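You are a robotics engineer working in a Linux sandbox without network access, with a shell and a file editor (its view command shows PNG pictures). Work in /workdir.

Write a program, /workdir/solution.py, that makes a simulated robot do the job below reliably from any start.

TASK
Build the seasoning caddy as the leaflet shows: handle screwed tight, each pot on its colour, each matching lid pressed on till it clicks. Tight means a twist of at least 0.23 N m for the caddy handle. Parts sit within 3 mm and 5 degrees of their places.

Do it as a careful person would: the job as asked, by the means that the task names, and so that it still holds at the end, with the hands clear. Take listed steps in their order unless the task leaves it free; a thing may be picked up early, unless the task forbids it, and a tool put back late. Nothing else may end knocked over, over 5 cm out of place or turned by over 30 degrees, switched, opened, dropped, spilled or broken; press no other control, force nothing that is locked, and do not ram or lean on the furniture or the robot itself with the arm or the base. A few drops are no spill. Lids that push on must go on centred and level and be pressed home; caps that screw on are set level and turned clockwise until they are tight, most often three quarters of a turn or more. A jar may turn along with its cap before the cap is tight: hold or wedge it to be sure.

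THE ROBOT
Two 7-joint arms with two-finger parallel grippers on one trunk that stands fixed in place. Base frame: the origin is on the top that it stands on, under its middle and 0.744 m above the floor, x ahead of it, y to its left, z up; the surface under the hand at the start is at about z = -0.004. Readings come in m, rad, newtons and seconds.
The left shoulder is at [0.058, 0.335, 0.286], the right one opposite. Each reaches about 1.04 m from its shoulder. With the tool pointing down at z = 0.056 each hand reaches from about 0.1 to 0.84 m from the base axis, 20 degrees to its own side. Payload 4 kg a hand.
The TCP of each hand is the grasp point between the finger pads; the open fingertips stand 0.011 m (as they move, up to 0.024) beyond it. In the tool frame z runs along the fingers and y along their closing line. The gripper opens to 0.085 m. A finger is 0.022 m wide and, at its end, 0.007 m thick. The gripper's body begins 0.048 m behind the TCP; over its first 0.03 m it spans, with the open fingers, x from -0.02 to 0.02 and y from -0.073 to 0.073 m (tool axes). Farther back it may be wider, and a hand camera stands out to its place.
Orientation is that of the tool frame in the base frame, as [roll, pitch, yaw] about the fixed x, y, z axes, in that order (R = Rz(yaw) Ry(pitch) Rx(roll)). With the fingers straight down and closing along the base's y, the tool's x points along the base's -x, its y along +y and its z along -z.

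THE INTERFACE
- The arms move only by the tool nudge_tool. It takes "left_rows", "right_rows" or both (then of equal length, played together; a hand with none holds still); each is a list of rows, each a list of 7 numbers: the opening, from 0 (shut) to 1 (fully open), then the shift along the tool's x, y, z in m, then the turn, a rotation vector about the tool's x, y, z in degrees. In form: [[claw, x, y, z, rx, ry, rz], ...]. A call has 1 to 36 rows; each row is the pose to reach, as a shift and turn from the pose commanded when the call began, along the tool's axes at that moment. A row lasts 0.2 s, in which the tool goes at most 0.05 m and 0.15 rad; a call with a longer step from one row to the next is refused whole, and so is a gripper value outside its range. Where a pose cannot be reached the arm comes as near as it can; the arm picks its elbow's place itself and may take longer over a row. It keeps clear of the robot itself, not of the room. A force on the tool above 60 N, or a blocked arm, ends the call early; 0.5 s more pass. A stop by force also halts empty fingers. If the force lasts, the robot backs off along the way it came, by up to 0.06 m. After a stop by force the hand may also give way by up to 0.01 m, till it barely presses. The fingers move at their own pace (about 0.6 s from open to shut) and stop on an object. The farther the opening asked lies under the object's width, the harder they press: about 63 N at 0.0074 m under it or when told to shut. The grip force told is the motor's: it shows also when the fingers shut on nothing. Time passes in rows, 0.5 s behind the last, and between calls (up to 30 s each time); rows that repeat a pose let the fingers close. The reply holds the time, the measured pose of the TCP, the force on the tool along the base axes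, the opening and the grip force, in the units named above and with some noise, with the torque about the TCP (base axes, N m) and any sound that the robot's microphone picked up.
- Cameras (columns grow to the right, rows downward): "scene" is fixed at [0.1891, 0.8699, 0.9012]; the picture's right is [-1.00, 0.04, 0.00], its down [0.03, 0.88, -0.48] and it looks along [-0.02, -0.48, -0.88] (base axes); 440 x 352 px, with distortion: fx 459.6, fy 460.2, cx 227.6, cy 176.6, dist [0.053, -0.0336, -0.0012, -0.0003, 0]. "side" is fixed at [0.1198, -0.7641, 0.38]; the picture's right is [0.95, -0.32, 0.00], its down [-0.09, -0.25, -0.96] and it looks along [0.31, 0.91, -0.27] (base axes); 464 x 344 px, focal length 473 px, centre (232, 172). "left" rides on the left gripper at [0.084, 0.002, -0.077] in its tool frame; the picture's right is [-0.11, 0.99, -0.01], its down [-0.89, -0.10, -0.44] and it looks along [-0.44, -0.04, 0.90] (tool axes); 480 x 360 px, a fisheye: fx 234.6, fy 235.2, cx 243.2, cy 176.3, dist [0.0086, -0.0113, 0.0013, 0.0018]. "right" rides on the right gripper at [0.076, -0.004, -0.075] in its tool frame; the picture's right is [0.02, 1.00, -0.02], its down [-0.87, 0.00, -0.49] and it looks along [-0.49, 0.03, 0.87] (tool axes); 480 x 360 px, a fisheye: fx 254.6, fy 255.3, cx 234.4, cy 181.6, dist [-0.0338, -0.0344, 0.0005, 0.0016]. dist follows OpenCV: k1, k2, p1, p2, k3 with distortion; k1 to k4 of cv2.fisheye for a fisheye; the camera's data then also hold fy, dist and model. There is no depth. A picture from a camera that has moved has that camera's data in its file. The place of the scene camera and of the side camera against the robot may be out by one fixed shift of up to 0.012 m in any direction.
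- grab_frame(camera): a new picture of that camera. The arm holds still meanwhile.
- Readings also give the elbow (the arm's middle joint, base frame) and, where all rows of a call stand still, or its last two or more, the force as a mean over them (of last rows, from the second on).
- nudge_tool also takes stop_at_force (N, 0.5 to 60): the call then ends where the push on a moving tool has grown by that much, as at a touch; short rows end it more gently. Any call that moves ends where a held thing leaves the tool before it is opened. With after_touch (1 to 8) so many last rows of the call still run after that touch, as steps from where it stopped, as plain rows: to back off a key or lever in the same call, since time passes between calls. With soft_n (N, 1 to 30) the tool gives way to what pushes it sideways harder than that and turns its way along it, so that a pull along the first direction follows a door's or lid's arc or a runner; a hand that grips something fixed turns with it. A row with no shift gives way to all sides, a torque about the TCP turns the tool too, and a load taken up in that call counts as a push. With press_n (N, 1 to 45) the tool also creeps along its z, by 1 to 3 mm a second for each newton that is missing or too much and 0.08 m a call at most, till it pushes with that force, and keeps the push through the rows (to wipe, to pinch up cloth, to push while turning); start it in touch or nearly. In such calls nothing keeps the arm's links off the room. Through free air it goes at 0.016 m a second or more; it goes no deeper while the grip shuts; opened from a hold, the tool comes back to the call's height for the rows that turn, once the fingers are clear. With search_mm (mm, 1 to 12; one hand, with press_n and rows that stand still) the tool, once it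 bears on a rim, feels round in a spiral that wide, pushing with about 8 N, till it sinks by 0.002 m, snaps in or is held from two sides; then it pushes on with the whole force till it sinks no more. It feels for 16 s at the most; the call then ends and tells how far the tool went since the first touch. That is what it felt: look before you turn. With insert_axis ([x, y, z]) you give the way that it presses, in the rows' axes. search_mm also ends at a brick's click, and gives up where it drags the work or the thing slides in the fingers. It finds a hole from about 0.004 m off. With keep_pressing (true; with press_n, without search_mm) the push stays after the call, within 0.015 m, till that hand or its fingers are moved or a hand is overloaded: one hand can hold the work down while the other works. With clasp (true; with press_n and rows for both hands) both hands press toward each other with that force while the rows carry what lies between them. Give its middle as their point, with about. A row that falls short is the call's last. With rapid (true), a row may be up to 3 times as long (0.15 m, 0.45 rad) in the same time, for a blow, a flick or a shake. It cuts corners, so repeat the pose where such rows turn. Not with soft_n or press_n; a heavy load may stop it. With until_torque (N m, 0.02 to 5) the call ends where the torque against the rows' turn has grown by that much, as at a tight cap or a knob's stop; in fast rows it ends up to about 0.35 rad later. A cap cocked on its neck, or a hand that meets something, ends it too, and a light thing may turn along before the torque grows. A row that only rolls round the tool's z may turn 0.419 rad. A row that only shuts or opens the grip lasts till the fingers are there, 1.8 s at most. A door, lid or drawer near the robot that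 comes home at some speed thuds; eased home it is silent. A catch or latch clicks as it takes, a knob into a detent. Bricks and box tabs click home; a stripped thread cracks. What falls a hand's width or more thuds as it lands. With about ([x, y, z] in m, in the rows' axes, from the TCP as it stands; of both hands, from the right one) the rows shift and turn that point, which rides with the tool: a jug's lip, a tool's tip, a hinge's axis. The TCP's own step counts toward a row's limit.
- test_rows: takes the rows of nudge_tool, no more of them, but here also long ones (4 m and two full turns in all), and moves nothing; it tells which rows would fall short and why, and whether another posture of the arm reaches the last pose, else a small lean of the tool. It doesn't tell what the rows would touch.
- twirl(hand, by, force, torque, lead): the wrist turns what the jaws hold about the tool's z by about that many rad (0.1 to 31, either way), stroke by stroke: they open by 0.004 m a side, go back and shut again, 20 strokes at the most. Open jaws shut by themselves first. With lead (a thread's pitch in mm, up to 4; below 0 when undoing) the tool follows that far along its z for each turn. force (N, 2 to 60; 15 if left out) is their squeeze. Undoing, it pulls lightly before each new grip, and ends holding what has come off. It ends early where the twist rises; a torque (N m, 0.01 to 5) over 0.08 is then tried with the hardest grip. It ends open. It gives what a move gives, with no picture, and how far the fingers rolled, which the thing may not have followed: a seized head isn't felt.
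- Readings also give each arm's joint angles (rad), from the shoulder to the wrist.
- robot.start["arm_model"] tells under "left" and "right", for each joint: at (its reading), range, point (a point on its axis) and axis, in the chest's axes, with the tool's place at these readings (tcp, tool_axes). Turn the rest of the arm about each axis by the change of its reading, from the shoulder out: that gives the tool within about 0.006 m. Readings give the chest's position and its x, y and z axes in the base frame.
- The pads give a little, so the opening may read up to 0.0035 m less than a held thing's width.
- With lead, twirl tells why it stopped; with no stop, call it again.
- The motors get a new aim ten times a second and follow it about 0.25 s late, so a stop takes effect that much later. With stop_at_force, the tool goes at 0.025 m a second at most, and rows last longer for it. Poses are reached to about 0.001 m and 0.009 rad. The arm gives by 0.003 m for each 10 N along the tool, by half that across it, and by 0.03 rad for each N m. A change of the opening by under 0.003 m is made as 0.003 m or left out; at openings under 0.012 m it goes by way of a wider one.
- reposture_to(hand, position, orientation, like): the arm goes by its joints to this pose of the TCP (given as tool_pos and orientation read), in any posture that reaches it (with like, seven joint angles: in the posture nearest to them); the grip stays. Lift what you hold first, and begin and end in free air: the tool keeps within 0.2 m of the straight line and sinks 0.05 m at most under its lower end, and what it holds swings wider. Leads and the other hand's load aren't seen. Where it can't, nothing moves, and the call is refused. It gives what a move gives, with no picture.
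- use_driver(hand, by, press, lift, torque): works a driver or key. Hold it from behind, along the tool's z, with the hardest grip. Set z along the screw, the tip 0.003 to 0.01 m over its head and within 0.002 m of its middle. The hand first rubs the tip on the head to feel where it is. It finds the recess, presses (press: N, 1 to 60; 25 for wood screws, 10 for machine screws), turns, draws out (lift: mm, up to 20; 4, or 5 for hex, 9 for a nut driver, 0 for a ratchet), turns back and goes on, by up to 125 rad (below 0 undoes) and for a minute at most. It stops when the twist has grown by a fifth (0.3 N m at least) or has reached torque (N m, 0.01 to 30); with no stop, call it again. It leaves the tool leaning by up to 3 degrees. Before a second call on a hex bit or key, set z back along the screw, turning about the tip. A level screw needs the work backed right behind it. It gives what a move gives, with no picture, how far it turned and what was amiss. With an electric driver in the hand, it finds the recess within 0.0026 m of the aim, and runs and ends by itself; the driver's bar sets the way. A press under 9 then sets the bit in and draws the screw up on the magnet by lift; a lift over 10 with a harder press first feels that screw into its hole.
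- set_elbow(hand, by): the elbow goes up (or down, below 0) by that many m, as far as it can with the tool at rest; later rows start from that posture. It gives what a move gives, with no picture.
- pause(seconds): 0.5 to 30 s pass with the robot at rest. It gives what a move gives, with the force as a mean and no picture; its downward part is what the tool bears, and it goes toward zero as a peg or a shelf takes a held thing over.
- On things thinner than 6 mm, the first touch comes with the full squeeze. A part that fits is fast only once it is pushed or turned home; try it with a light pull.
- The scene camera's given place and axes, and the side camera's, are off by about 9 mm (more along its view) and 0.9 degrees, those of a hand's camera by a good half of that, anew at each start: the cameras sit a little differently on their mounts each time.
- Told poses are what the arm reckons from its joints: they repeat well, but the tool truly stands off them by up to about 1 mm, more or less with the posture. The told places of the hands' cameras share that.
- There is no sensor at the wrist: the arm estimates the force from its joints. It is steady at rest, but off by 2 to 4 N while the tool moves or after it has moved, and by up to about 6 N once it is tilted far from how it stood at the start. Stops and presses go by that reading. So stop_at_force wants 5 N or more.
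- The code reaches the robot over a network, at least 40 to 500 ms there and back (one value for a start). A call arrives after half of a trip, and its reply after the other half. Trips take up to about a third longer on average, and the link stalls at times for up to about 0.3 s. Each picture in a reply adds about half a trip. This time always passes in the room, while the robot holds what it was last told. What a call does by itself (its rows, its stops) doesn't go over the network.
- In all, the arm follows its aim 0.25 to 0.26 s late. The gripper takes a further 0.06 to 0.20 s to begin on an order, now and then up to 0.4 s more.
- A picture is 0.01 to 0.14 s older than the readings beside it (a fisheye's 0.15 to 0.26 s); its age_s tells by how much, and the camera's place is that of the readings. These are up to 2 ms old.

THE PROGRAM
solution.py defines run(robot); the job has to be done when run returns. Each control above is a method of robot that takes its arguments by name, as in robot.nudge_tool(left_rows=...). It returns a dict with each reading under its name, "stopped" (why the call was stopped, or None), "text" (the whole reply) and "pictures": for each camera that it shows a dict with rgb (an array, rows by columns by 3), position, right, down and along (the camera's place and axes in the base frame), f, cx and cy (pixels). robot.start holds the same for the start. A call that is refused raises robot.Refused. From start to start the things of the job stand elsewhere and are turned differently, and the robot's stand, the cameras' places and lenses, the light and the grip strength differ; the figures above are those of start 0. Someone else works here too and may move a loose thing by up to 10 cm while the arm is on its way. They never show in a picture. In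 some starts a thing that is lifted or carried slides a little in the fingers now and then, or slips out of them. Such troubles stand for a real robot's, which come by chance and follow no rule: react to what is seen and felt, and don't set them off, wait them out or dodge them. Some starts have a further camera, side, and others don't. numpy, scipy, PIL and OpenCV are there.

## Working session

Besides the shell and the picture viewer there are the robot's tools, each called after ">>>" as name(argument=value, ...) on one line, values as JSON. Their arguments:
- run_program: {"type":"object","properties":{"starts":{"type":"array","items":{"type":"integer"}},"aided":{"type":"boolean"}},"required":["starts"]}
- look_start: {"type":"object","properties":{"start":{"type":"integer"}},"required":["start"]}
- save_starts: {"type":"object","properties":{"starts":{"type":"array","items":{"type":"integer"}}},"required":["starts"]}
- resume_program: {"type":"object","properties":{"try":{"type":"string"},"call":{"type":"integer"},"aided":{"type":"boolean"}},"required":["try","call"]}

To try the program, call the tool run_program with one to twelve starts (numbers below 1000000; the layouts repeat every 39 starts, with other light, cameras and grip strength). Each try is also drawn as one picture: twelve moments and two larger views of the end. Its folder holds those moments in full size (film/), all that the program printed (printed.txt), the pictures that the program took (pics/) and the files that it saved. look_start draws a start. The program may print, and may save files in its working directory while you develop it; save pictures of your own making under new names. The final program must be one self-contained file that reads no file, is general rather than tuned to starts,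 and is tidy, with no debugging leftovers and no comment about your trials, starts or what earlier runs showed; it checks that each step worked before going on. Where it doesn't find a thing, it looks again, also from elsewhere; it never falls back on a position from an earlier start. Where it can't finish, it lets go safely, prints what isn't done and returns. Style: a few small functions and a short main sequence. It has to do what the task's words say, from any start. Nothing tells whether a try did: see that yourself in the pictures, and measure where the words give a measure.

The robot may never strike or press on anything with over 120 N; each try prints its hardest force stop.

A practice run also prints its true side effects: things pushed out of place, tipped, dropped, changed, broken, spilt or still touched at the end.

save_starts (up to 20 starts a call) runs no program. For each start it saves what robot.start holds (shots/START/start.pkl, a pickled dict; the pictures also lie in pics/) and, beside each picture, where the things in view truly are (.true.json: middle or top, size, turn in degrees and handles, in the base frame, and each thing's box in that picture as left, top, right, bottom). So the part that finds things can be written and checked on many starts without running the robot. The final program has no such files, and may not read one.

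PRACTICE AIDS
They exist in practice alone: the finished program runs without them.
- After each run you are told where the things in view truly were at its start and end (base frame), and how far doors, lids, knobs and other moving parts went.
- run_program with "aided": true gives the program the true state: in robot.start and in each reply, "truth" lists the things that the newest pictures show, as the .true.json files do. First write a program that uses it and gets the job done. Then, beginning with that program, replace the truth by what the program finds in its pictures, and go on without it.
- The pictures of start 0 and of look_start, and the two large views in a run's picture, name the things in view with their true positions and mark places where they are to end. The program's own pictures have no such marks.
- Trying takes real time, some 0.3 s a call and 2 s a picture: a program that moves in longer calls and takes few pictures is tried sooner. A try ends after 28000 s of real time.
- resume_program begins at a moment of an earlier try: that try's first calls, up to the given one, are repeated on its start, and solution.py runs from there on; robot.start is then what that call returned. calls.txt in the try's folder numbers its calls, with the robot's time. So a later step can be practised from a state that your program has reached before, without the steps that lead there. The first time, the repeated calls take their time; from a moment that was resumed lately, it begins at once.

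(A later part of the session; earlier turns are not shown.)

>>> run_program(starts=[0,8,10,23,37,19,14,33,21,25,26], aided=true)

```text
start 0: the program ran to its end; ended at 1553 s after 819 calls; force stops 0; side effects: none; picture: runs/018_start0/film.png
truly, at the start (base frame, m): caddy base middle [0.268, 0.321, 0.05], turned -86.0 degrees; wooden spacer middle [0.151, 0.253, 0.009], turned -83.0 degrees; four hole plate middle [0.339, 0.066, 0.019], turned 99.0 degrees; red seasoning pot middle [0.144, 0.549, 0.035], turned 65.0 degrees; white seasoning pot middle [0.311, 0.448, 0.039], turned -71.0 degrees; green seasoning pot middle [0.383, 0.374, 0.039], turned 28.0 degrees; yellow seasoning pot middle [0.454, 0.288, 0.033], turned 167.0 degrees; caddy handle middle [0.19, 0.142, 0.015], turned 138.0 degrees; red pot lid middle [0.138, 0.062, 0.011], turned -79.0 degrees; white pot lid middle [0.251, 0.506, 0.022], turned -113.0 degrees; green pot lid middle [0.311, 0.185, 0.022], turned 15.0 degrees; yellow pot lid middle [0.384, 0.655, 0.022], turned -168.0 degrees; caddy leaflet middle [0.583, -0.125, 0.125], turned -90.0 degrees; bamboo board middle [0.3, 0.323, 0.001], turned -86.0 degrees; tea towel middle [0.302, -0.26, 0.016], its own corners [[0.331, -0.175, 0.006], [0.414, -0.298, 0.003], [0.282, -0.289, 0.044], [0.235, -0.159, -0.004]], 27% lying open; yellow t-shirt middle [0.234, 0.888, 0.027], its own corners (two of the hem, then the upper outer ends) [[0.244, 0.809, -0.003], [0.23, 0.881, -0.003], [0.329, 0.944, -0.003], [0.161, 0.828, -0.003]], the middle of its top edge [0.251, 0.973, 0.001], 21% lying open
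truly, at the end (base frame, m): caddy base middle [0.271, 0.318, 0.05], turned -82.0 degrees; wooden spacer middle [0.271, 0.319, 0.039], turned -82.0 degrees; four hole plate middle [0.272, 0.319, 0.065], turned -173.0 degrees; red seasoning pot middle [0.229, 0.351, 0.054], turned 125.0 degrees; white seasoning pot middle [0.238, 0.277, 0.054], turned 151.0 degrees; green seasoning pot middle [0.313, 0.287, 0.054], turned -169.0 degrees; yellow seasoning pot middle [0.303, 0.36, 0.054], turned 5.0 degrees; caddy handle middle [0.271, 0.318, 0.116], turned 161.0 degrees; red pot lid middle [0.229, 0.351, 0.095], turned -50.0 degrees; white pot lid middle [0.238, 0.277, 0.095], turned 123.0 degrees; green pot lid middle [0.313, 0.287, 0.095], turned 52.0 degrees; yellow pot lid middle [0.303, 0.36, 0.095], turned -21.0 degrees; bamboo board middle [0.302, 0.323, 0.001], turned -86.0 degrees; tea towel middle [0.302, -0.26, 0.016], its own corners [[0.331, -0.175, 0.006], [0.414, -0.298, 0.003], [0.282, -0.289, 0.044], [0.235, -0.159, -0.004]], 27% lying open
The yellow lid: it has been moved.
The caddy is built.
real 1602 cpu 56 MB 254

start 8: the program ran to its end; ended at 1692 s after 891 calls; force stops 0; side effects: none; picture: runs/018_start8/film.png
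truly, at the start (base frame, m): caddy base middle [0.338, 0.135, 0.047], turned -71.0 degrees; wooden spacer middle [0.207, -0.09, 0.005], turned 95.0 degrees; four hole plate middle [0.413, -0.139, 0.018], turned -118.0 degrees; yellow seasoning pot middle [0.415, 0.428, 0.037], turned 22.0 degrees; white seasoning pot middle [0.352, 0.524, 0.026], turned -41.0 degrees; red seasoning pot middle [0.274, 0.315, 0.037], turned 106.0 degrees; green seasoning pot middle [0.235, 0.532, 0.026], turned 42.0 degrees; caddy handle middle [0.205, 0.007, 0.009], turned -149.0 degrees; yellow pot lid middle [0.282, -0.15, 0.021], turned -52.0 degrees; white pot lid middle [0.167, 0.242, 0.01], turned 145.0 degrees; red pot lid middle [0.252, 0.385, 0.021], turned -34.0 degrees; green pot lid middle [0.47, 0.204, 0.021], turned -22.0 degrees; bamboo board middle [0.349, 0.154, 0.001], turned -85.0 degrees; yellow t-shirt middle [0.273, 0.718, 0.027], its own corners (two of the hem, then the upper outer ends) [[0.284, 0.639, -0.003], [0.27, 0.71, -0.003], [0.367, 0.775, -0.003], [0.201, 0.657, -0.003]], the middle of its top edge [0.288, 0.803, 0.0], 21% lying open
truly, at the end (base frame, m): caddy base middle [0.339, 0.136, 0.047], turned -68.0 degrees; wooden spacer middle [0.339, 0.135, 0.037], turned 0.0 degrees; four hole plate middle [0.339, 0.136, 0.061], turned 22.0 degrees; yellow seasoning pot middle [0.294, 0.155, 0.05], turned 174.0 degrees; white seasoning pot middle [0.321, 0.09, 0.05], turned 148.0 degrees; red seasoning pot middle [0.386, 0.116, 0.05], turned 89.0 degrees; green seasoning pot middle [0.358, 0.181, 0.05], turned 76.0 degrees; caddy handle middle [0.339, 0.136, 0.109], turned 63.0 degrees; yellow pot lid middle [0.294, 0.155, 0.089], turned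 -45.0 degrees; white pot lid middle [0.321, 0.09, 0.089], turned 162.0 degrees; red pot lid middle [0.386, 0.116, 0.089], turned -82.0 degrees; green pot lid middle [0.358, 0.181, 0.089], turned 101.0 degrees; bamboo board middle [0.35, 0.152, 0.001], turned -85.0 degrees; yellow t-shirt middle [0.273, 0.718, 0.027], its own corners (two of the hem, then the upper outer ends) [[0.284, 0.639, -0.003], [0.27, 0.71, -0.003], [0.367, 0.775, -0.003], [0.201, 0.657, -0.003]], the middle of its top edge [0.288, 0.803, 0.0], 21% lying open
The spacer: the fingers missed it.
The green pot: it slipped out of the fingers.
The caddy is built.
real 1746 cpu 68 MB 256

start 10: the program ran to its end; ended at 1867 s after 897 calls; force stops 0; side effects: none; picture: runs/018_start10/film.png
truly, at the start (base frame, m): caddy base middle [0.298, 0.287, 0.049], turned -98.0 degrees; wooden spacer middle [0.242, 0.052, 0.02], turned -23.0 degrees; four hole plate middle [0.357, 0.04, 0.019], turned -7.0 degrees; green seasoning pot middle [0.427, 0.39, 0.038], turned -74.0 degrees; white seasoning pot middle [0.241, 0.658, 0.028], turned -21.0 degrees; yellow seasoning pot middle [0.445, 0.476, 0.038], turned -30.0 degrees; red seasoning pot middle [0.164, 0.417, 0.028], turned 28.0 degrees; caddy handle middle [0.177, 0.1, 0.015], turned -122.0 degrees; green pot lid middle [0.139, -0.012, 0.011], turned -130.0 degrees; white pot lid middle [0.154, 0.337, 0.011], turned -9.0 degrees; yellow pot lid middle [0.408, 0.591, 0.021], turned 146.0 degrees; red pot lid middle [0.441, 0.22, 0.021], turned 49.0 degrees; caddy leaflet middle [0.559, -0.143, 0.12], turned -89.0 degrees; yellow t-shirt middle [0.301, 0.848, 0.027], its own corners (two of the hem, then the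 upper outer ends) [[0.304, 0.769, -0.003], [0.297, 0.841, -0.003], [0.4, 0.895, -0.003], [0.223, 0.795, -0.003]], the middle of its top edge [0.325, 0.931, 0.001], 21% lying open; bamboo board middle [0.319, 0.279, 0.001], turned -91.0 degrees
truly, at the end (base frame, m): caddy base middle [0.298, 0.287, 0.049], turned -95.0 degrees; wooden spacer middle [0.299, 0.287, 0.038], turned -76.0 degrees; four hole plate middle [0.299, 0.287, 0.064], turned 84.0 degrees; green seasoning pot middle [0.265, 0.327, 0.053], turned 41.0 degrees; white seasoning pot middle [0.257, 0.255, 0.053], turned -138.0 degrees; yellow seasoning pot middle [0.331, 0.246, 0.053], turned 61.0 degrees; red seasoning pot middle [0.339, 0.319, 0.053], turned -3.0 degrees; caddy handle middle [0.298, 0.287, 0.114], turned -60.0 degrees; green pot lid middle [0.265, 0.327, 0.093], turned -113.0 degrees; white pot lid middle [0.257, 0.255, 0.093], turned -159.0 degrees; yellow pot lid middle [0.331, 0.246, 0.093], turned 135.0 degrees; red pot lid middle [0.339, 0.319, 0.093], turned 159.0 degrees; bamboo board middle [0.322, 0.279, 0.001], turned -91.0 degrees; tea towel middle [0.271, -0.302, 0.016], its own corners [[0.306, -0.22, 0.006], [0.378, -0.349, 0.003], [0.247, -0.329, 0.044], [0.212, -0.195, -0.004]], 27% lying open
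The spacer: it is not in its place.
The handle: the right arm stopped short.
The caddy is built.
real 1946 cpu 66 MB 256

start 23: the program ran to its end; ended at 4029 s after 1792 calls; force stops 0; side effects: none; picture: runs/018_start23/film.png
truly, at the start (base frame, m): caddy base middle [0.302, -0.229, 0.048], turned -92.0 degrees; wooden spacer middle [0.166, -0.202, 0.01], turned 71.0 degrees; four hole plate middle [0.369, -0.461, 0.02], turned -163.0 degrees; red seasoning pot middle [0.159, 0.007, 0.021], turned -89.0 degrees; white seasoning pot middle [0.24, 0.149, 0.027], turned 76.0 degrees; green seasoning pot middle [0.449, -0.306, 0.038], turned -172.0 degrees; yellow seasoning pot middle [0.438, 0.045, 0.038], turned -13.0 degrees; caddy handle middle [0.12, -0.379, 0.011], turned 5.0 degrees; red pot lid middle [0.143, -0.532, 0.012], turned -36.0 degrees; white pot lid middle [0.177, -0.285, 0.012], turned 12.0 degrees; green pot lid middle [0.429, -0.111, 0.022], turned -65.0 degrees; yellow pot lid middle [0.385, 0.166, 0.012], turned -83.0 degrees; bamboo board middle [0.334, -0.23, 0.004], turned -92.0 degrees; caddy leaflet middle [0.567, -0.652, 0.129], turned -90.0 degrees
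truly, at the end (base frame, m): caddy base middle [0.302, -0.227, 0.048], turned -87.0 degrees; four hole plate middle [0.302, -0.228, 0.061], turned -87.0 degrees; red seasoning pot middle [0.267, -0.197, 0.05], turned -137.0 degrees; white seasoning pot middle [0.269, -0.262, 0.05], turned 92.0 degrees; green seasoning pot middle [0.337, -0.26, 0.05], turned 38.0 degrees; yellow seasoning pot middle [0.333, -0.194, 0.05], turned 37.0 degrees; caddy handle middle [0.302, -0.227, 0.106], turned -179.0 degrees; red pot lid middle [0.267, -0.197, 0.087], turned 10.0 degrees; white pot lid middle [0.269, -0.262, 0.087], turned -164.0 degrees; green pot lid middle [0.337, -0.26, 0.087], turned -58.0 degrees; yellow pot lid middle [0.333, -0.194, 0.087], turned -173.0 degrees; bamboo board middle [0.337, -0.229, 0.004], turned -92.0 degrees; yellow t-shirt middle [0.319, 0.356, 0.03], its own corners (two of the hem, then the upper outer ends) [[0.321, 0.277, 0.0], [0.315, 0.349, 0.0], [0.42, 0.401, -0.001], [0.24, 0.305, -0.001]], the middle of its top edge [0.346, 0.439, 0.003], 21% lying open
The handle: no hand can get at it.
The handle: no hand can get at it.
The handle: no hand can get at it.
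The handle: no hand can get at it.
The handle: no hand can get at it.
The handle: no hand can get at it.
The caddy is built.
real 3680 cpu 363 MB 340

start 37: the program ran to its end; ended at 1517 s after 806 calls; force stops 0; side effects: none; picture: runs/018_start37/film.png
truly, at the start (base frame, m): caddy base middle [0.287, -0.288, 0.049], turned -84.0 degrees; wooden spacer middle [0.187, -0.509, 0.007], turned 83.0 degrees; four hole plate middle [0.395, -0.525, 0.017], turned -175.0 degrees; red seasoning pot middle [0.251, 0.034, 0.037], turned 31.0 degrees; white seasoning pot middle [0.17, -0.073, 0.037], turned -152.0 degrees; green seasoning pot middle [0.314, -0.157, 0.037], turned -176.0 degrees; yellow seasoning pot middle [0.479, -0.274, 0.031], turned -46.0 degrees; caddy handle middle [0.26, -0.473, 0.019], turned -152.0 degrees; red pot lid middle [0.253, -0.663, 0.009], turned -27.0 degrees; white pot lid middle [0.13, -0.182, 0.009], turned 169.0 degrees; green pot lid middle [0.353, -0.409, 0.019], turned -25.0 degrees; yellow pot lid middle [0.349, 0.082, 0.009], turned -103.0 degrees; bamboo board middle [0.32, -0.285, -0.002], turned -84.0 degrees; caddy leaflet middle [0.628, -0.703, 0.116], turned -77.0 degrees; yellow t-shirt middle [0.227, 0.276, 0.025], its own corners (two of the hem, then the upper outer ends) [[0.24, 0.198, -0.005], [0.224, 0.269, -0.005], [0.319, 0.336, -0.006], [0.157, 0.213, -0.006]], the middle of its top edge [0.24, 0.362, -0.002], 21% lying open
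truly, at the end (base frame, m): caddy base middle [0.287, -0.288, 0.049], turned -80.0 degrees; wooden spacer middle [0.287, -0.287, 0.037], turned 118.0 degrees; four hole plate middle [0.288, -0.288, 0.064], turned 10.0 degrees; red seasoning pot middle [0.242, -0.256, 0.052], turned 154.0 degrees; white seasoning pot middle [0.257, -0.332, 0.052], turned 63.0 degrees; green seasoning pot middle [0.333, -0.319, 0.052], turned 92.0 degrees; yellow seasoning pot middle [0.318, -0.242, 0.052], turned 137.0 degrees; caddy handle middle [0.287, -0.288, 0.117], turned -95.0 degrees; red pot lid middle [0.242, -0.256, 0.095], turned -15.0 degrees; white pot lid middle [0.257, -0.332, 0.095], turned 129.0 degrees; green pot lid middle [0.333, -0.319, 0.095], turned 19.0 degrees; yellow pot lid middle [0.318, -0.242, 0.095], turned -129.0 degrees; bamboo board middle [0.322, -0.284, -0.002], turned -84.0 degrees
The caddy is built.
real 1631 cpu 61 MB 253

start 19: the program ran to its end; ended at 2737 s after 1316 calls; force stops 0; side effects: none; picture: runs/018_start19/film.png
truly, at the start (base frame, m): caddy base middle [0.285, 0.327, 0.048], turned -75.0 degrees; wooden spacer middle [0.262, 0.103, 0.02], turned 134.0 degrees; four hole plate middle [0.377, 0.08, 0.019], turned 97.0 degrees; yellow seasoning pot middle [0.492, 0.416, 0.027], turned -34.0 degrees; white seasoning pot middle [0.37, 0.63, 0.037], turned -30.0 degrees; red seasoning pot middle [0.269, 0.505, 0.037], turned -103.0 degrees; green seasoning pot middle [0.353, 0.5, 0.037], turned -133.0 degrees; caddy handle middle [0.184, 0.184, 0.015], turned 118.0 degrees; yellow pot lid middle [0.208, 0.698, 0.011], turned -111.0 degrees; white pot lid middle [0.196, 0.441, 0.021],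 turned 147.0 degrees; red pot lid middle [0.196, -0.046, 0.011], turned 64.0 degrees; green pot lid middle [0.347, 0.189, 0.021], turned -100.0 degrees; caddy leaflet middle [0.607, -0.08, 0.135], turned -87.0 degrees; yellow t-shirt middle [0.265, 0.89, 0.028], its own corners (two of the hem, then the upper outer ends) [[0.274, 0.811, -0.002], [0.261, 0.883, -0.002], [0.361, 0.945, -0.002], [0.191, 0.831, -0.002]], the middle of its top edge [0.283, 0.975, 0.001], 21% lying open; bamboo board middle [0.321, 0.313, 0.002], turned -87.0 degrees; tea towel middle [0.319, -0.259, 0.017], its own corners [[0.348, -0.174, 0.007], [0.429, -0.298, 0.004], [0.297, -0.287, 0.045], [0.252, -0.157, -0.003]], 27% lying open
truly, at the end (base frame, m): caddy base middle [0.287, 0.328, 0.048], turned -71.0 degrees; wooden spacer middle [0.287, 0.328, 0.037], turned 165.0 degrees; four hole plate middle [0.286, 0.328, 0.061], turned -161.0 degrees; yellow seasoning pot middle [0.242, 0.35, 0.051], turned 26.0 degrees; white seasoning pot middle [0.265, 0.284, 0.051], turned -76.0 degrees; red seasoning pot middle [0.332, 0.306, 0.051], turned 57.0 degrees; green seasoning pot middle [0.308, 0.371, 0.051], turned 137.0 degrees; caddy handle middle [0.287, 0.328, 0.109], turned -158.0 degrees; yellow pot lid middle [0.242, 0.35, 0.089], turned -157.0 degrees; white pot lid middle [0.265, 0.284, 0.089], turned 9.0 degrees; red pot lid middle [0.332, 0.306, 0.089], turned 61.0 degrees; green pot lid middle [0.308, 0.371, 0.089], turned -175.0 degrees; bamboo board middle [0.324, 0.313, 0.002], turned -87.0 degrees; tea towel middle [0.319, -0.259, 0.017], its own corners [[0.348, -0.174, 0.007], [0.429, -0.298, 0.004], [0.297, -0.287, 0.045], [0.252, -0.157, -0.003]], 27% lying open
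The handle: the caddy is not where it was.
The handle: it is not where it was.
The handle: the right arm stopped short.
The caddy is built.
real 2655 cpu 196 MB 334

start 14: the program ran to its end; ended at 3792 s after 1374 calls; force stops 0; side effects: none; picture: runs/018_start14/film.png
truly, at the start (base frame, m): caddy base middle [0.297, 0.329, 0.047], turned -78.0 degrees; wooden spacer middle [0.185, 0.239, 0.008], turned -104.0 degrees; four hole plate middle [0.36, 0.019, 0.018], turned -36.0 degrees; red seasoning pot middle [0.18, 0.489, 0.025], turned -48.0 degrees; white seasoning pot middle [0.303, 0.599, 0.036], turned 160.0 degrees; green seasoning pot middle [0.275, 0.686, 0.025], turned -132.0 degrees; yellow seasoning pot middle [0.175, 0.659, 0.025], turned -26.0 degrees; caddy handle middle [0.321, 0.209, 0.02], turned 20.0 degrees; red pot lid middle [0.209, -0.037, 0.01], turned 10.0 degrees; white pot lid middle [0.312, 0.456, 0.02], turned -83.0 degrees; green pot lid middle [0.454, 0.43, 0.02], turned 18.0 degrees; yellow pot lid middle [0.43, 0.498, 0.02], turned 3.0 degrees; yellow t-shirt middle [0.297, 0.885, 0.028], its own corners (two of the hem, then the upper outer ends) [[0.305, 0.806, -0.003], [0.293, 0.878, -0.003], [0.394, 0.937, -0.003], [0.222, 0.827, -0.003]], the middle of its top edge [0.317, 0.969, 0.001], 21% lying open; caddy leaflet middle [0.618, -0.136, 0.133], turned -87.0 degrees; tea towel middle [0.33, -0.265, 0.016], its own corners [[0.361, -0.181, 0.007], [0.44, -0.307, 0.003], [0.308, -0.293, 0.044], [0.266, -0.162, -0.003]], 27% lying open; bamboo board middle [0.346, 0.318, 0.001], turned -88.0 degrees
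truly, at the end (base frame, m): caddy base middle [0.297, 0.33, 0.047], turned -78.0 degrees; wooden spacer middle [0.297, 0.331, 0.036], turned -142.0 degrees; four hole plate middle [0.297, 0.33, 0.06], turned -78.0 degrees; red seasoning pot middle [0.18, 0.489, 0.025], turned -48.0 degrees; white seasoning pot middle [0.303, 0.599, 0.036], turned 160.0 degrees; green seasoning pot middle [0.275, 0.686, 0.025], turned -132.0 degrees; yellow seasoning pot middle [0.175, 0.659, 0.025], turned -26.0 degrees; caddy handle middle [0.313, 0.243, 0.02], turned 119.0 degrees; red pot lid middle [0.209, -0.037, 0.01], turned 10.0 degrees; white pot lid middle [0.312, 0.456, 0.02], turned -83.0 degrees; green pot lid middle [0.454, 0.43, 0.02], turned 18.0 degrees; yellow pot lid middle [0.43, 0.498, 0.02], turned 3.0 degrees; bamboo board middle [0.346, 0.318, 0.001], turned -88.0 degrees; caddy leaflet middle [0.618, -0.136, 0.133], turned -87.0 degrees
The handle: it slipped out of the fingers.
The handle: no hand can get at it.
The handle: no hand can get at it.
The handle: no hand can get at it.
The handle: no hand can get at it.
The handle: no hand can get at it.
The handle: no hand can get at it.
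The handle: no hand can get at it.
The handle: no hand can get at it.
Stopped, as the handle keeps failing. Not done: install the handle, tighten the handle, install the green pot, install the red pot, install the yellow pot, install the white pot, install the green lid, install the red lid, install the yellow lid, install the white lid.
real 3139 cpu 420 MB 325

start 33: the program ran to its end; ended at 1721 s after 868 calls; force stops 0; side effects: none; picture: runs/018_start33/film.png
truly, at the start (base frame, m): caddy base middle [0.246, -0.212, 0.054], turned -105.0 degrees; wooden spacer middle [0.128, -0.393, 0.013], turned -67.0 degrees; four hole plate middle [0.333, -0.5, 0.023], turned 87.0 degrees; yellow seasoning pot middle [0.259, 0.144, 0.032], turned -130.0 degrees; white seasoning pot middle [0.414, -0.014, 0.042], turned 64.0 degrees; red seasoning pot middle [0.208, 0.02, 0.042], turned -153.0 degrees; green seasoning pot middle [0.147, 0.132, 0.037], turned 90.0 degrees; caddy handle middle [0.102, -0.45, 0.014], turned 130.0 degrees; yellow pot lid middle [0.426, -0.148, 0.022], turned -44.0 degrees; white pot lid middle [0.12, 0.017, 0.015], turned 24.0 degrees; red pot lid middle [0.392, -0.275, 0.026], turned 75.0 degrees; green pot lid middle [0.164, -0.604, 0.015], turned -54.0 degrees; bamboo board middle [0.284, -0.229, 0.005], turned -91.0 degrees; yellow t-shirt middle [0.263, 0.339, 0.032], its own corners (two of the hem, then the upper outer ends) [[0.267, 0.26, 0.001], [0.259, 0.332, 0.001], [0.363, 0.387, 0.001], [0.186, 0.285, 0.001]], the middle of its top edge [0.287, 0.422, 0.005], 21% lying open
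truly, at the end (base frame, m): caddy base middle [0.247, -0.217, 0.054], turned -102.0 degrees; wooden spacer middle [0.246, -0.217, 0.042], turned 53.0 degrees; four hole plate middle [0.246, -0.217, 0.068], turned 167.0 degrees; yellow seasoning pot middle [0.218, -0.174, 0.057], turned 72.0 degrees; white seasoning pot middle [0.202, -0.246, 0.057], turned -60.0 degrees; red seasoning pot middle [0.275, -0.26, 0.057], turned -154.0 degrees; green seasoning pot middle [0.291, -0.189, 0.057], turned 147.0 degrees; caddy handle middle [0.247, -0.217, 0.118], turned -106.0 degrees; yellow pot lid middle [0.218, -0.174, 0.097], turned -154.0 degrees; white pot lid middle [0.202, -0.246, 0.097], turned 86.0 degrees; red pot lid middle [0.275, -0.26, 0.097], turned -105.0 degrees; green pot lid middle [0.29, -0.189, 0.097], turned -156.0 degrees; bamboo board middle [0.285, -0.233, 0.005], turned -91.0 degrees; tea towel middle [0.239, -0.811, 0.02], its own corners [[0.274, -0.729, 0.011], [0.347, -0.858, 0.007], [0.216, -0.838, 0.048], [0.18, -0.705, 0.001]], 27% lying open
The caddy is built.
real 1886 cpu 66 MB 255

start 21: the program ran to its end; ended at 1994 s after 964 calls; force stops 0; side effects: none; picture: runs/018_start21/film.png
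truly, at the start (base frame, m): caddy base middle [0.319, -0.157, 0.041], turned -87.0 degrees; wooden spacer middle [0.206, -0.124, 0.003], turned 31.0 degrees; four hole plate middle [0.416, -0.433, 0.013], turned 170.0 degrees; red seasoning pot middle [0.167, 0.047, 0.014], turned 88.0 degrees; white seasoning pot middle [0.42, 0.155, 0.031], turned 163.0 degrees; yellow seasoning pot middle [0.404, 0.035, 0.031], turned 126.0 degrees; green seasoning pot middle [0.292, 0.19, 0.02], turned 27.0 degrees; caddy handle middle [0.201, -0.405, 0.004], turned -118.0 degrees; red pot lid middle [0.269, -0.481, 0.015], turned 28.0 degrees; white pot lid middle [0.403, -0.291, 0.015], turned -57.0 degrees; yellow pot lid middle [0.485, -0.041, 0.015], turned 3.0 degrees; green pot lid middle [0.339, 0.065, 0.015], turned -12.0 degrees; caddy leaflet middle [0.631, -0.59, 0.125], turned -86.0 degrees; bamboo board middle [0.363, -0.166, -0.004], turned -89.0 degrees; yellow t-shirt middle [0.322, 0.401, 0.022], its own corners (two of the hem, then the upper outer ends) [[0.329, 0.322, -0.008], [0.318, 0.394, -0.008], [0.42, 0.452, -0.009], [0.247, 0.345, -0.009]], the middle of its top edge [0.343, 0.485, -0.005], 21% lying open
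truly, at the end (base frame, m): caddy base middle [0.317, -0.159, 0.041], turned -89.0 degrees; wooden spacer middle [0.317, -0.159, 0.03], turned -166.0 degrees; four hole plate middle [0.317, -0.159, 0.054], turned 90.0 degrees; red seasoning pot middle [0.284, -0.125, 0.044], turned -144.0 degrees; white seasoning pot middle [0.283, -0.194, 0.044], turned -33.0 degrees; yellow seasoning pot middle [0.352, -0.192, 0.044], turned 158.0 degrees; green seasoning pot middle [0.352, -0.125, 0.044], turned -18.0 degrees; caddy handle middle [0.317, -0.159, 0.101], turned 145.0 degrees; red pot lid middle [0.284, -0.125, 0.081], turned 42.0 degrees; white pot lid middle [0.283, -0.194, 0.081], turned 81.0 degrees; yellow pot lid middle [0.352, -0.192, 0.081], turned 64.0 degrees; green pot lid middle [0.352, -0.125, 0.081], turned -70.0 degrees; bamboo board middle [0.364, -0.169, -0.004], turned -89.0 degrees; yellow t-shirt middle [0.322, 0.401, 0.022], its own corners (two of the hem, then the upper outer ends) [[0.329, 0.322, -0.008], [0.318, 0.394, -0.008], [0.42, 0.452, -0.009], [0.247, 0.345, -0.009]], the middle of its top edge [0.343, 0.485, -0.005], 21% lying open
The caddy is built.
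real 2051 cpu 76 MB 259

start 25: the program ran to its end; ended at 1644 s after 818 calls; force stops 0; side effects: none; picture: runs/018_start25/film.png
truly, at the start (base frame, m): caddy base middle [0.271, -0.339, 0.048], turned -95.0 degrees; wooden spacer middle [0.144, -0.268, 0.007], turned 176.0 degrees; four hole plate middle [0.331, -0.596, 0.016], turned -11.0 degrees; yellow seasoning pot middle [0.39, -0.238, 0.036], turned -108.0 degrees; white seasoning pot middle [0.412, 0.019, 0.032], turned 56.0 degrees; green seasoning pot middle [0.318, -0.002, 0.036], turned 113.0 degrees; red seasoning pot middle [0.236, -0.147, 0.036], turned 73.0 degrees; caddy handle middle [0.267, -0.445, 0.018], turned 86.0 degrees; yellow pot lid middle [0.449, -0.331, 0.015], turned -152.0 degrees; white pot lid middle [0.142, -0.079, 0.008], turned 3.0 degrees; green pot lid middle [0.374, -0.467, 0.018], turned 40.0 degrees; red pot lid middle [0.179, -0.691, 0.015], turned -164.0 degrees; caddy leaflet middle [0.5, -0.786, 0.116], turned -95.0 degrees; yellow t-shirt middle [0.326, 0.239, 0.024], its own corners (two of the hem, then the upper outer ends) [[0.323, 0.16, -0.006], [0.322, 0.233, -0.006], [0.429, 0.278, -0.006], [0.244, 0.192, -0.006]], the middle of its top edge [0.357, 0.32, -0.002], 21% lying open; bamboo board middle [0.305, -0.342, -0.002], turned -95.0 degrees
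truly, at the end (base frame, m): caddy base middle [0.274, -0.343, 0.048], turned -87.0 degrees; wooden spacer middle [0.273, -0.343, 0.036], turned 170.0 degrees; four hole plate middle [0.274, -0.343, 0.063], turned 93.0 degrees; yellow seasoning pot middle [0.234, -0.308, 0.051], turned -142.0 degrees; white seasoning pot middle [0.235, -0.384, 0.051], turned 126.0 degrees; green seasoning pot middle [0.313, -0.38, 0.051], turned 39.0 degrees; red seasoning pot middle [0.31, -0.304, 0.051], turned 65.0 degrees; caddy handle middle [0.274, -0.343, 0.116], turned 49.0 degrees; yellow pot lid middle [0.234, -0.307, 0.094], turned 2.0 degrees; white pot lid middle [0.235, -0.384, 0.094], turned -27.0 degrees; green pot lid middle [0.313, -0.38, 0.094], turned -110.0 degrees; red pot lid middle [0.31, -0.304, 0.094], turned 141.0 degrees; bamboo board middle [0.307, -0.342, -0.002], turned -95.0 degrees; yellow t-shirt middle [0.326, 0.239, 0.024], its own corners (two of the hem, then the upper outer ends) [[0.323, 0.16, -0.006], [0.322, 0.233, -0.006], [0.429, 0.278, -0.006], [0.244, 0.192, -0.006]], the middle of its top edge [0.357, 0.32, -0.002], 21% lying open
The caddy is built.
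real 1784 cpu 61 MB 258

start 26: the program ran to its end; ended at 1824 s after 879 calls; force stops 0; side effects: none; picture: runs/018_start26/film.png
truly, at the start (base frame, m): caddy base middle [0.352, 0.244, 0.047], turned -100.0 degrees; wooden spacer middle [0.18, 0.356, 0.007], turned -134.0 degrees; four hole plate middle [0.397, 0.015, 0.017], turned -171.0 degrees; yellow seasoning pot middle [0.547, 0.158, 0.019], turned -98.0 degrees; white seasoning pot middle [0.348, 0.362, 0.036], turned 109.0 degrees; red seasoning pot middle [0.443, 0.543, 0.036], turned -12.0 degrees; green seasoning pot middle [0.433, 0.426, 0.036], turned -145.0 degrees; caddy handle middle [0.208, 0.106, 0.013], turned -111.0 degrees; yellow pot lid middle [0.316, 0.576, 0.016], turned -8.0 degrees; white pot lid middle [0.188, 0.452, 0.009], turned -132.0 degrees; red pot lid middle [0.217, -0.04, 0.016], turned 8.0 degrees; green pot lid middle [0.505, 0.266, 0.014], turned -31.0 degrees; yellow t-shirt middle [0.329, 0.784, 0.026], its own corners (two of the hem, then the upper outer ends) [[0.333, 0.705, -0.004], [0.325, 0.777, -0.004], [0.428, 0.832, -0.004], [0.252, 0.73, -0.004]], the middle of its top edge [0.352, 0.867, -0.001], 21% lying open; bamboo board middle [0.358, 0.239, 0.0], turned -91.0 degrees; caddy leaflet middle [0.599, -0.24, 0.13], turned -89.0 degrees
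truly, at the end (base frame, m): caddy base middle [0.352, 0.243, 0.047], turned -95.0 degrees; wooden spacer middle [0.352, 0.243, 0.036], turned -165.0 degrees; four hole plate middle [0.352, 0.243, 0.061], turned 175.0 degrees; yellow seasoning pot middle [0.319, 0.282, 0.05], turned -86.0 degrees; white seasoning pot middle [0.313, 0.211, 0.05], turned -96.0 degrees; red seasoning pot middle [0.385, 0.204, 0.05], turned -12.0 degrees; green seasoning pot middle [0.389, 0.274, 0.05], turned -81.0 degrees; caddy handle middle [0.352, 0.243, 0.109], turned 104.0 degrees; yellow pot lid middle [0.319, 0.282, 0.089], turned -179.0 degrees; white pot lid middle [0.313, 0.211, 0.089], turned 91.0 degrees; red pot lid middle [0.385, 0.204, 0.089], turned 111.0 degrees; green pot lid middle [0.389, 0.274, 0.089], turned -67.0 degrees; bamboo board middle [0.36, 0.239, 0.0], turned -91.0 degrees; tea towel middle [0.31, -0.366, 0.015], its own corners [[0.345, -0.284, 0.005], [0.418, -0.413, 0.002], [0.287, -0.393, 0.043], [0.25, -0.26, -0.005]], 27% lying open
The plate: the fingers missed it.
The caddy is built.
real 1882 cpu 69 MB 256
```

```bash
cd /workdir && ls && wc -l src/*.py dev/*.py && cat src/10_geometry.py src/20_arm.py
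```

```text
__pycache__
build.sh
cal.pkl
cal3.pkl
dev
found0.pkl
found1.pkl
g1.py
g2.py
g3.py
geo.py
k1.py
lib0.py
mont.py
o0.txt
o1.txt
pics
runs
shots
show.py
solution.py
src
start0
t1.py
t2.py
t3.py
t4.py
t5.py
t6.py
t7.py
t8.py
t9.py
tr.py
v
  107 src/10_geometry.py
  195 src/20_arm.py
  156 src/30_parts.py
  290 src/40_vision.py
  102 src/50_plans.py
  185 src/60_bench.py
  287 src/70_steps.py
   18 dev/collect.py
    8 dev/ed.py
   26 dev/exp.py
   69 dev/off.py
  129 dev/spy.py
 1572 total
"""Builds the seasoning caddy: spacer, plate, handle, then the pots and their lids."""
import collections
import contextlib
import copy
import functools
import itertools
import re

import cv2
import numpy as np
from scipy import ndimage, spatial
from scipy.spatial.transform import Rotation

MM = 0.001
X, Y, Z = np.eye(3)
DOWN = np.diag([-1.0, 1.0, -1.0, 1.0])


class Trouble(Exception):
    """A step did not work out."""


class Missing(Trouble):
    """A part has to be looked for."""


class Blocked(Trouble):
    """An arm cannot go where it should."""


# ---------------------------------------------------------------- poses (4 x 4 matrices, singly or stacked)

def norm(v):
    return np.sqrt(np.einsum("...i,...i", v, v))


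def unit(v):
    return v / (norm(v)[..., None] + 1e-12)


def rigid(offset, rotvec):
    offset, rotvec = np.broadcast_arrays(offset, rotvec)
    pose = np.tile(np.eye(4), offset.shape[:-1] + (1, 1))
    pose[..., :3, :3] = Rotation.from_rotvec(rotvec.reshape(-1, 3) * 1.0).as_matrix().reshape(offset.shape + (3,))
    pose[..., :3, 3] = offset
    return pose


def shift(offset):
    return rigid(offset, np.zeros(3))


def turn(axis, degrees):
    return rigid(np.zeros(3), np.radians(degrees)[..., None] * axis)


def about(point, motion):
    return shift(point) @ motion @ shift(-point)


def inv(pose):
    return np.linalg.inv(pose)


def origin(pose):
    return pose[..., :3, 3]


def axis_of(pose):
    return pose[..., :3, 2]


def rotated(pose, vectors):
    return vectors @ np.swapaxes(pose[..., :3, :3], -1, -2)


def placed(pose, points):
    return rotated(pose, points) + pose[..., None, :3, 3]


def rotvec_of(pose):
    return Rotation.from_matrix(pose[..., :3, :3]).as_rotvec()


def angle(a, b):
    return np.degrees(np.arctan2(norm(np.cross(a, b)), np.sum(a * b, -1)))


def swing(a, b):
    """The shortest turn that takes direction a to direction b."""
    return turn(unit(np.cross(a, b)), angle(a, b))


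def heading(v):
    return np.degrees(np.arctan2(v[..., 1], v[..., 0]))


def compass(degrees):
    return turn(Z, degrees)[..., :3, 0]


def wrap(degrees, period=360):
    return (degrees + period / 2) % period - period / 2


def grid(*values):
    return [g.ravel() for g in np.meshgrid(*values, indexing="ij")]


# ---------------------------------------------------------------- the arms

FULL_OPENING = 0.085
TRAVEL_HEIGHT = 0.26
STROKE, SCREW_PRESS, SCREW_TWIST = 165, 30, 0.36


def yaw_of(tool):
    return heading((swing(axis_of(tool), -Z) @ tool @ DOWN)[..., :3, 0])


class Arm:
    def __init__(self, robot, name):
        self.robot, self.name = robot, name
        self.side = 1 if name == "left" else -1
        model = robot.start["arm_model"][name]
        joints = np.array(model["point"] + [model["tcp"]]) + robot.start["chest position"]
        self.shoulder = np.r_[joints[0, :2], joints[1, 2]]
        self.upper, self.fore, self.hand = norm(np.diff(joints[1::2], axis=0))
        self.limits = np.array(model["range"]).T
        self.pose = self.load = None
        self.read(robot.start)
        self.aim, self.opening = self.pose, min(self.width, FULL_OPENING)
        self.mount = inv(self.pose) @ camera_pose(robot.start["pictures"][name])
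        self.mount_error = np.eye(4)
        self.palette = dict(zip(COLOURS + ("wood",), TINTS))

    def read(self, reply):
        """Takes in the readings. The part in the fingers goes along with the hand."""
        value, before = lambda key: np.array(reply[f"{self.name}_{key}"]), self.pose
        self.pose = rigid(value("tool_pos"), Rotation.from_euler("xyz", value("orientation")).as_rotvec())
        self.force, self.width, self.pinch = value("contact_force"), float(value("gripper_width")), value("grasp_force")
        if reply.get("stopped") or "out of reach" in reply["text"]:
            self.aim = self.pose
        if self.load:
            self.load.pose = self.pose @ inv(before) @ self.load.pose
            self.load.clicked |= bool(re.search("heard.*(snap|click)", reply["text"]))
            if self.width < self.opening + 0.001 or "left the tool" in reply["text"]:
                self.load = None
                raise Trouble("it slipped out of the fingers")
        return reply

    def wrist(self, pose):
        return origin(pose) - self.hand * axis_of(pose) - self.shoulder

    def overhead(self, pose):
        """The pose lifted to the travel height and drawn back from the arm's column."""
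        out = (origin(pose) - self.shoulder) * (X + Y)
        return shift((TRAVEL_HEIGHT - origin(pose)).clip(0) * Z + unit(out) * (0.16 - norm(out)[..., None]).clip(0)) @ pose

    def posture(self, poses):
        """Joint angles with the elbow up, for a stack of tool poses."""
        wrist = self.wrist(poses)
        cosine = (norm(wrist) ** 2 - self.upper ** 2 - self.fore ** 2) / (2 * self.upper * self.fore)
        elbow = np.arccos(np.clip(cosine, -1, 1))
        pitch = np.radians(angle(Z, wrist)) - np.arctan2(np.sin(elbow), self.upper / self.fore + np.cos(elbow))
        rest = inv(turn(Z, heading(wrist)) @ turn(Y, np.degrees(pitch + elbow))) @ poses @ turn(Z, 180)
        roll = wrap(heading(axis_of(rest)), 180)
        rest = turn(Z, -roll) @ rest
        bend, twist = np.arctan2(rest[..., 0, 2], rest[..., 2, 2]), np.arctan2(rest[..., 1, 0], rest[..., 1, 1])
        return np.stack([-self.side * np.radians(heading(wrist)), pitch, 0 * pitch, elbow,
                         self.side * np.radians(roll), bend, self.side * twist], -1)

    def reaches(self, poses):
        """Which of the poses, also when lifted, keep the joints off their end stops and the hand off both columns."""
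        poses = np.array([poses, self.overhead(poses)])
        angles = self.posture(poses)
        low, high = self.limits + [[.1, .1, .1, .4, .1, .1, .25], [-.1, -.1, -.1, -.04, -.1, -.1, -.25]]
        hand = placed(poses, np.outer([-0.05, -0.15, -self.hand], Z))[..., :2]
        clear = (norm(hand - self.shoulder[:2]) > [.09, .12, .19]) & (norm(hand - self.shoulder[:2] * [1, -1]) > [.15, .18, .21])
        return ((angles > low) & (angles < high)).all((0, 2)) & clear.all((0, 2))

    def call(self, control, **arguments):
        try:
            return self.read(getattr(self.robot, control)(**arguments))
        except self.robot.Refused as refusal:
            self.aim = self.pose
            raise Blocked(f"the {self.name} arm cannot go there") from refusal

    def follow(self, poses, **options):
        """Goes through the poses, one a row. Tells whether a touch ended the move."""
        for first in range(0, len(poses), 33):
            chunk = np.array(poses[first:first + 33])
            steps, self.aim = inv(self.aim) @ chunk, chunk[-1]
            rows = np.c_[np.full(len(steps), self.opening / FULL_OPENING), origin(steps), np.degrees(rotvec_of(steps))]
            reply = self.call("nudge_tool", **{self.name + "_rows": rows.round(6).tolist()}, **options)
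            if "out of reach" in reply["text"] or reply["stopped"] and not options:
                raise Blocked(f"the {self.name} arm stopped short")
            if reply["stopped"]:
                return True
        return False

    def move(self, goal, step=0.04, **options):
        """Goes straight to the goal."""
        way = inv(self.aim) @ goal
        rows = int(max(norm(origin(way)) / step, norm(rotvec_of(way)) / 0.09)) + 1
        part = np.arange(1, rows + 1)[:, None] / rows
        return self.follow(self.aim @ rigid(part * origin(way), part * rotvec_of(way)), **options)

    def route(self, goal, rows):
        """Poses on the way to the goal that stay off the arm's own column and the end stop of its wrist."""
        ends = np.array([self.aim, goal])
        part = np.arange(rows + 1) / rows
        blend = lambda pair: pair[0] + np.multiply.outer(part, pair[1] - pair[0])
        reach = origin(ends) - self.shoulder
        radius = np.maximum(norm(blend(reach)[:, :2]), min(0.3, *norm(reach[:, :2])))
        places = self.shoulder + compass(blend(heading(reach))) * radius[:, None] + blend(reach) * Z
        yaw = yaw_of(ends)
        change = -self.side * np.degrees(np.diff(self.posture(ends)[:, [0, 6]].sum(1))[0])
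        yaw[1] = yaw[0] + change + wrap(yaw[1] - yaw[0] - change)
        return shift(places) @ swing(-Z, blend(axis_of(ends))) @ turn(Z, blend(yaw)) @ DOWN

    def legs(self, goal, metres, radians):
        """The route, in steps that are no longer than this."""
        route = self.route(goal, 50)
        steps = inv(route[:-1]) @ route[1:]
        count = 50 * max(norm(origin(steps)).max() / metres, norm(rotvec_of(steps)).max() / radians)
        return self.route(goal, int(count) + 1)[1:]

    def rise(self):
        """Goes up to the travel height; where that is barred, with a step toward the open middle of the table."""
        for aside in (0, 0.04, 0.08):
            if origin(self.aim)[2] < TRAVEL_HEIGHT - 0.005:
                outward = unit((0.35 * X + self.shoulder / 3 - origin(self.aim)) * (X + Y))
                with contextlib.suppress(Blocked):
                    self.move(self.overhead(shift(aside * outward) @ self.aim))

    def travel(self, goal):
        """Goes up, across with the elbow up, and down to the goal."""
        self.rise()
        for via in self.legs(self.overhead(goal), 0.3, 2.5):
            try:
                self.aim = via
                self.call("reposture_to", hand=self.name, position=origin(via).tolist(), like=self.posture(via).tolist(),
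                          orientation=Rotation.from_matrix(via[:3, :3]).as_euler("xyz").tolist())
            except Blocked:
                self.follow(self.legs(via, 0.044, 0.09))
        if origin(goal)[2] < TRAVEL_HEIGHT:
            self.move(goal)

    def grip(self, opening):
        self.opening, self.load = np.clip(opening, 0, FULL_OPENING), None
        self.follow([self.aim])

    def squeeze(self, part, by=0.005):
        """Shuts the fingers on the part, farther where that gives only a weak grip."""
        self.grip(part.width() - by)
        if abs(self.width - part.width() + 0.001) > 0.003:
            raise Trouble("the fingers missed it")
        if self.pinch < 30:
            self.grip(self.opening - 0.005)
        self.load = part

    def touch(self, goal, step=0.002):
        """Feels its way down to the goal. Tells whether it met something."""
        idle = self.force
        met = self.move(goal, step, stop_at_force=8)
        self.ease(idle)
        return met

    def pressing(self, newtons):
        return {"press_n": newtons, "insert_axis": rotated(inv(self.aim), -Z).round(4).tolist()}

    def press(self, newtons, **options):
        idle = self.force
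        self.follow([self.aim] * 10, **self.pressing(newtons), **options)
        self.ease(idle)
        self.aim = self.pose

    def screw(self, turns):
        """Presses down and makes the turns until the twist rises. Returns how many degrees it got."""
        idle, start = self.force, self.pose
        self.follow([self.aim] * 6, **self.pressing(SCREW_PRESS))
        self.follow(turns @ self.aim, **self.pressing(SCREW_PRESS), until_torque=SCREW_TWIST)
        self.ease(idle)
        return np.degrees(norm(rotvec_of(inv(start) @ self.pose)))

    def ease(self, idle):
        """Backs off upward until the force is about the idle one again."""
        for _ in range(3):
            if self.force[2] - idle[2] > 4:
                self.move(shift(0.0004 * (self.force - idle) * Z) @ self.aim, 0.005)
        self.aim = shift(origin(self.pose - self.aim) * Z) @ self.aim

    def look(self):
        self.follow([self.aim])
        return View(self, self.robot.grab_frame(camera=self.name)["pictures"][self.name])


def camera_pose(picture):
    pose = np.eye(4)
    pose[:3] = np.array([picture[key] for key in ("right", "down", "along", "position")]).T
    return rigid(origin(pose), rotvec_of(pose))
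```

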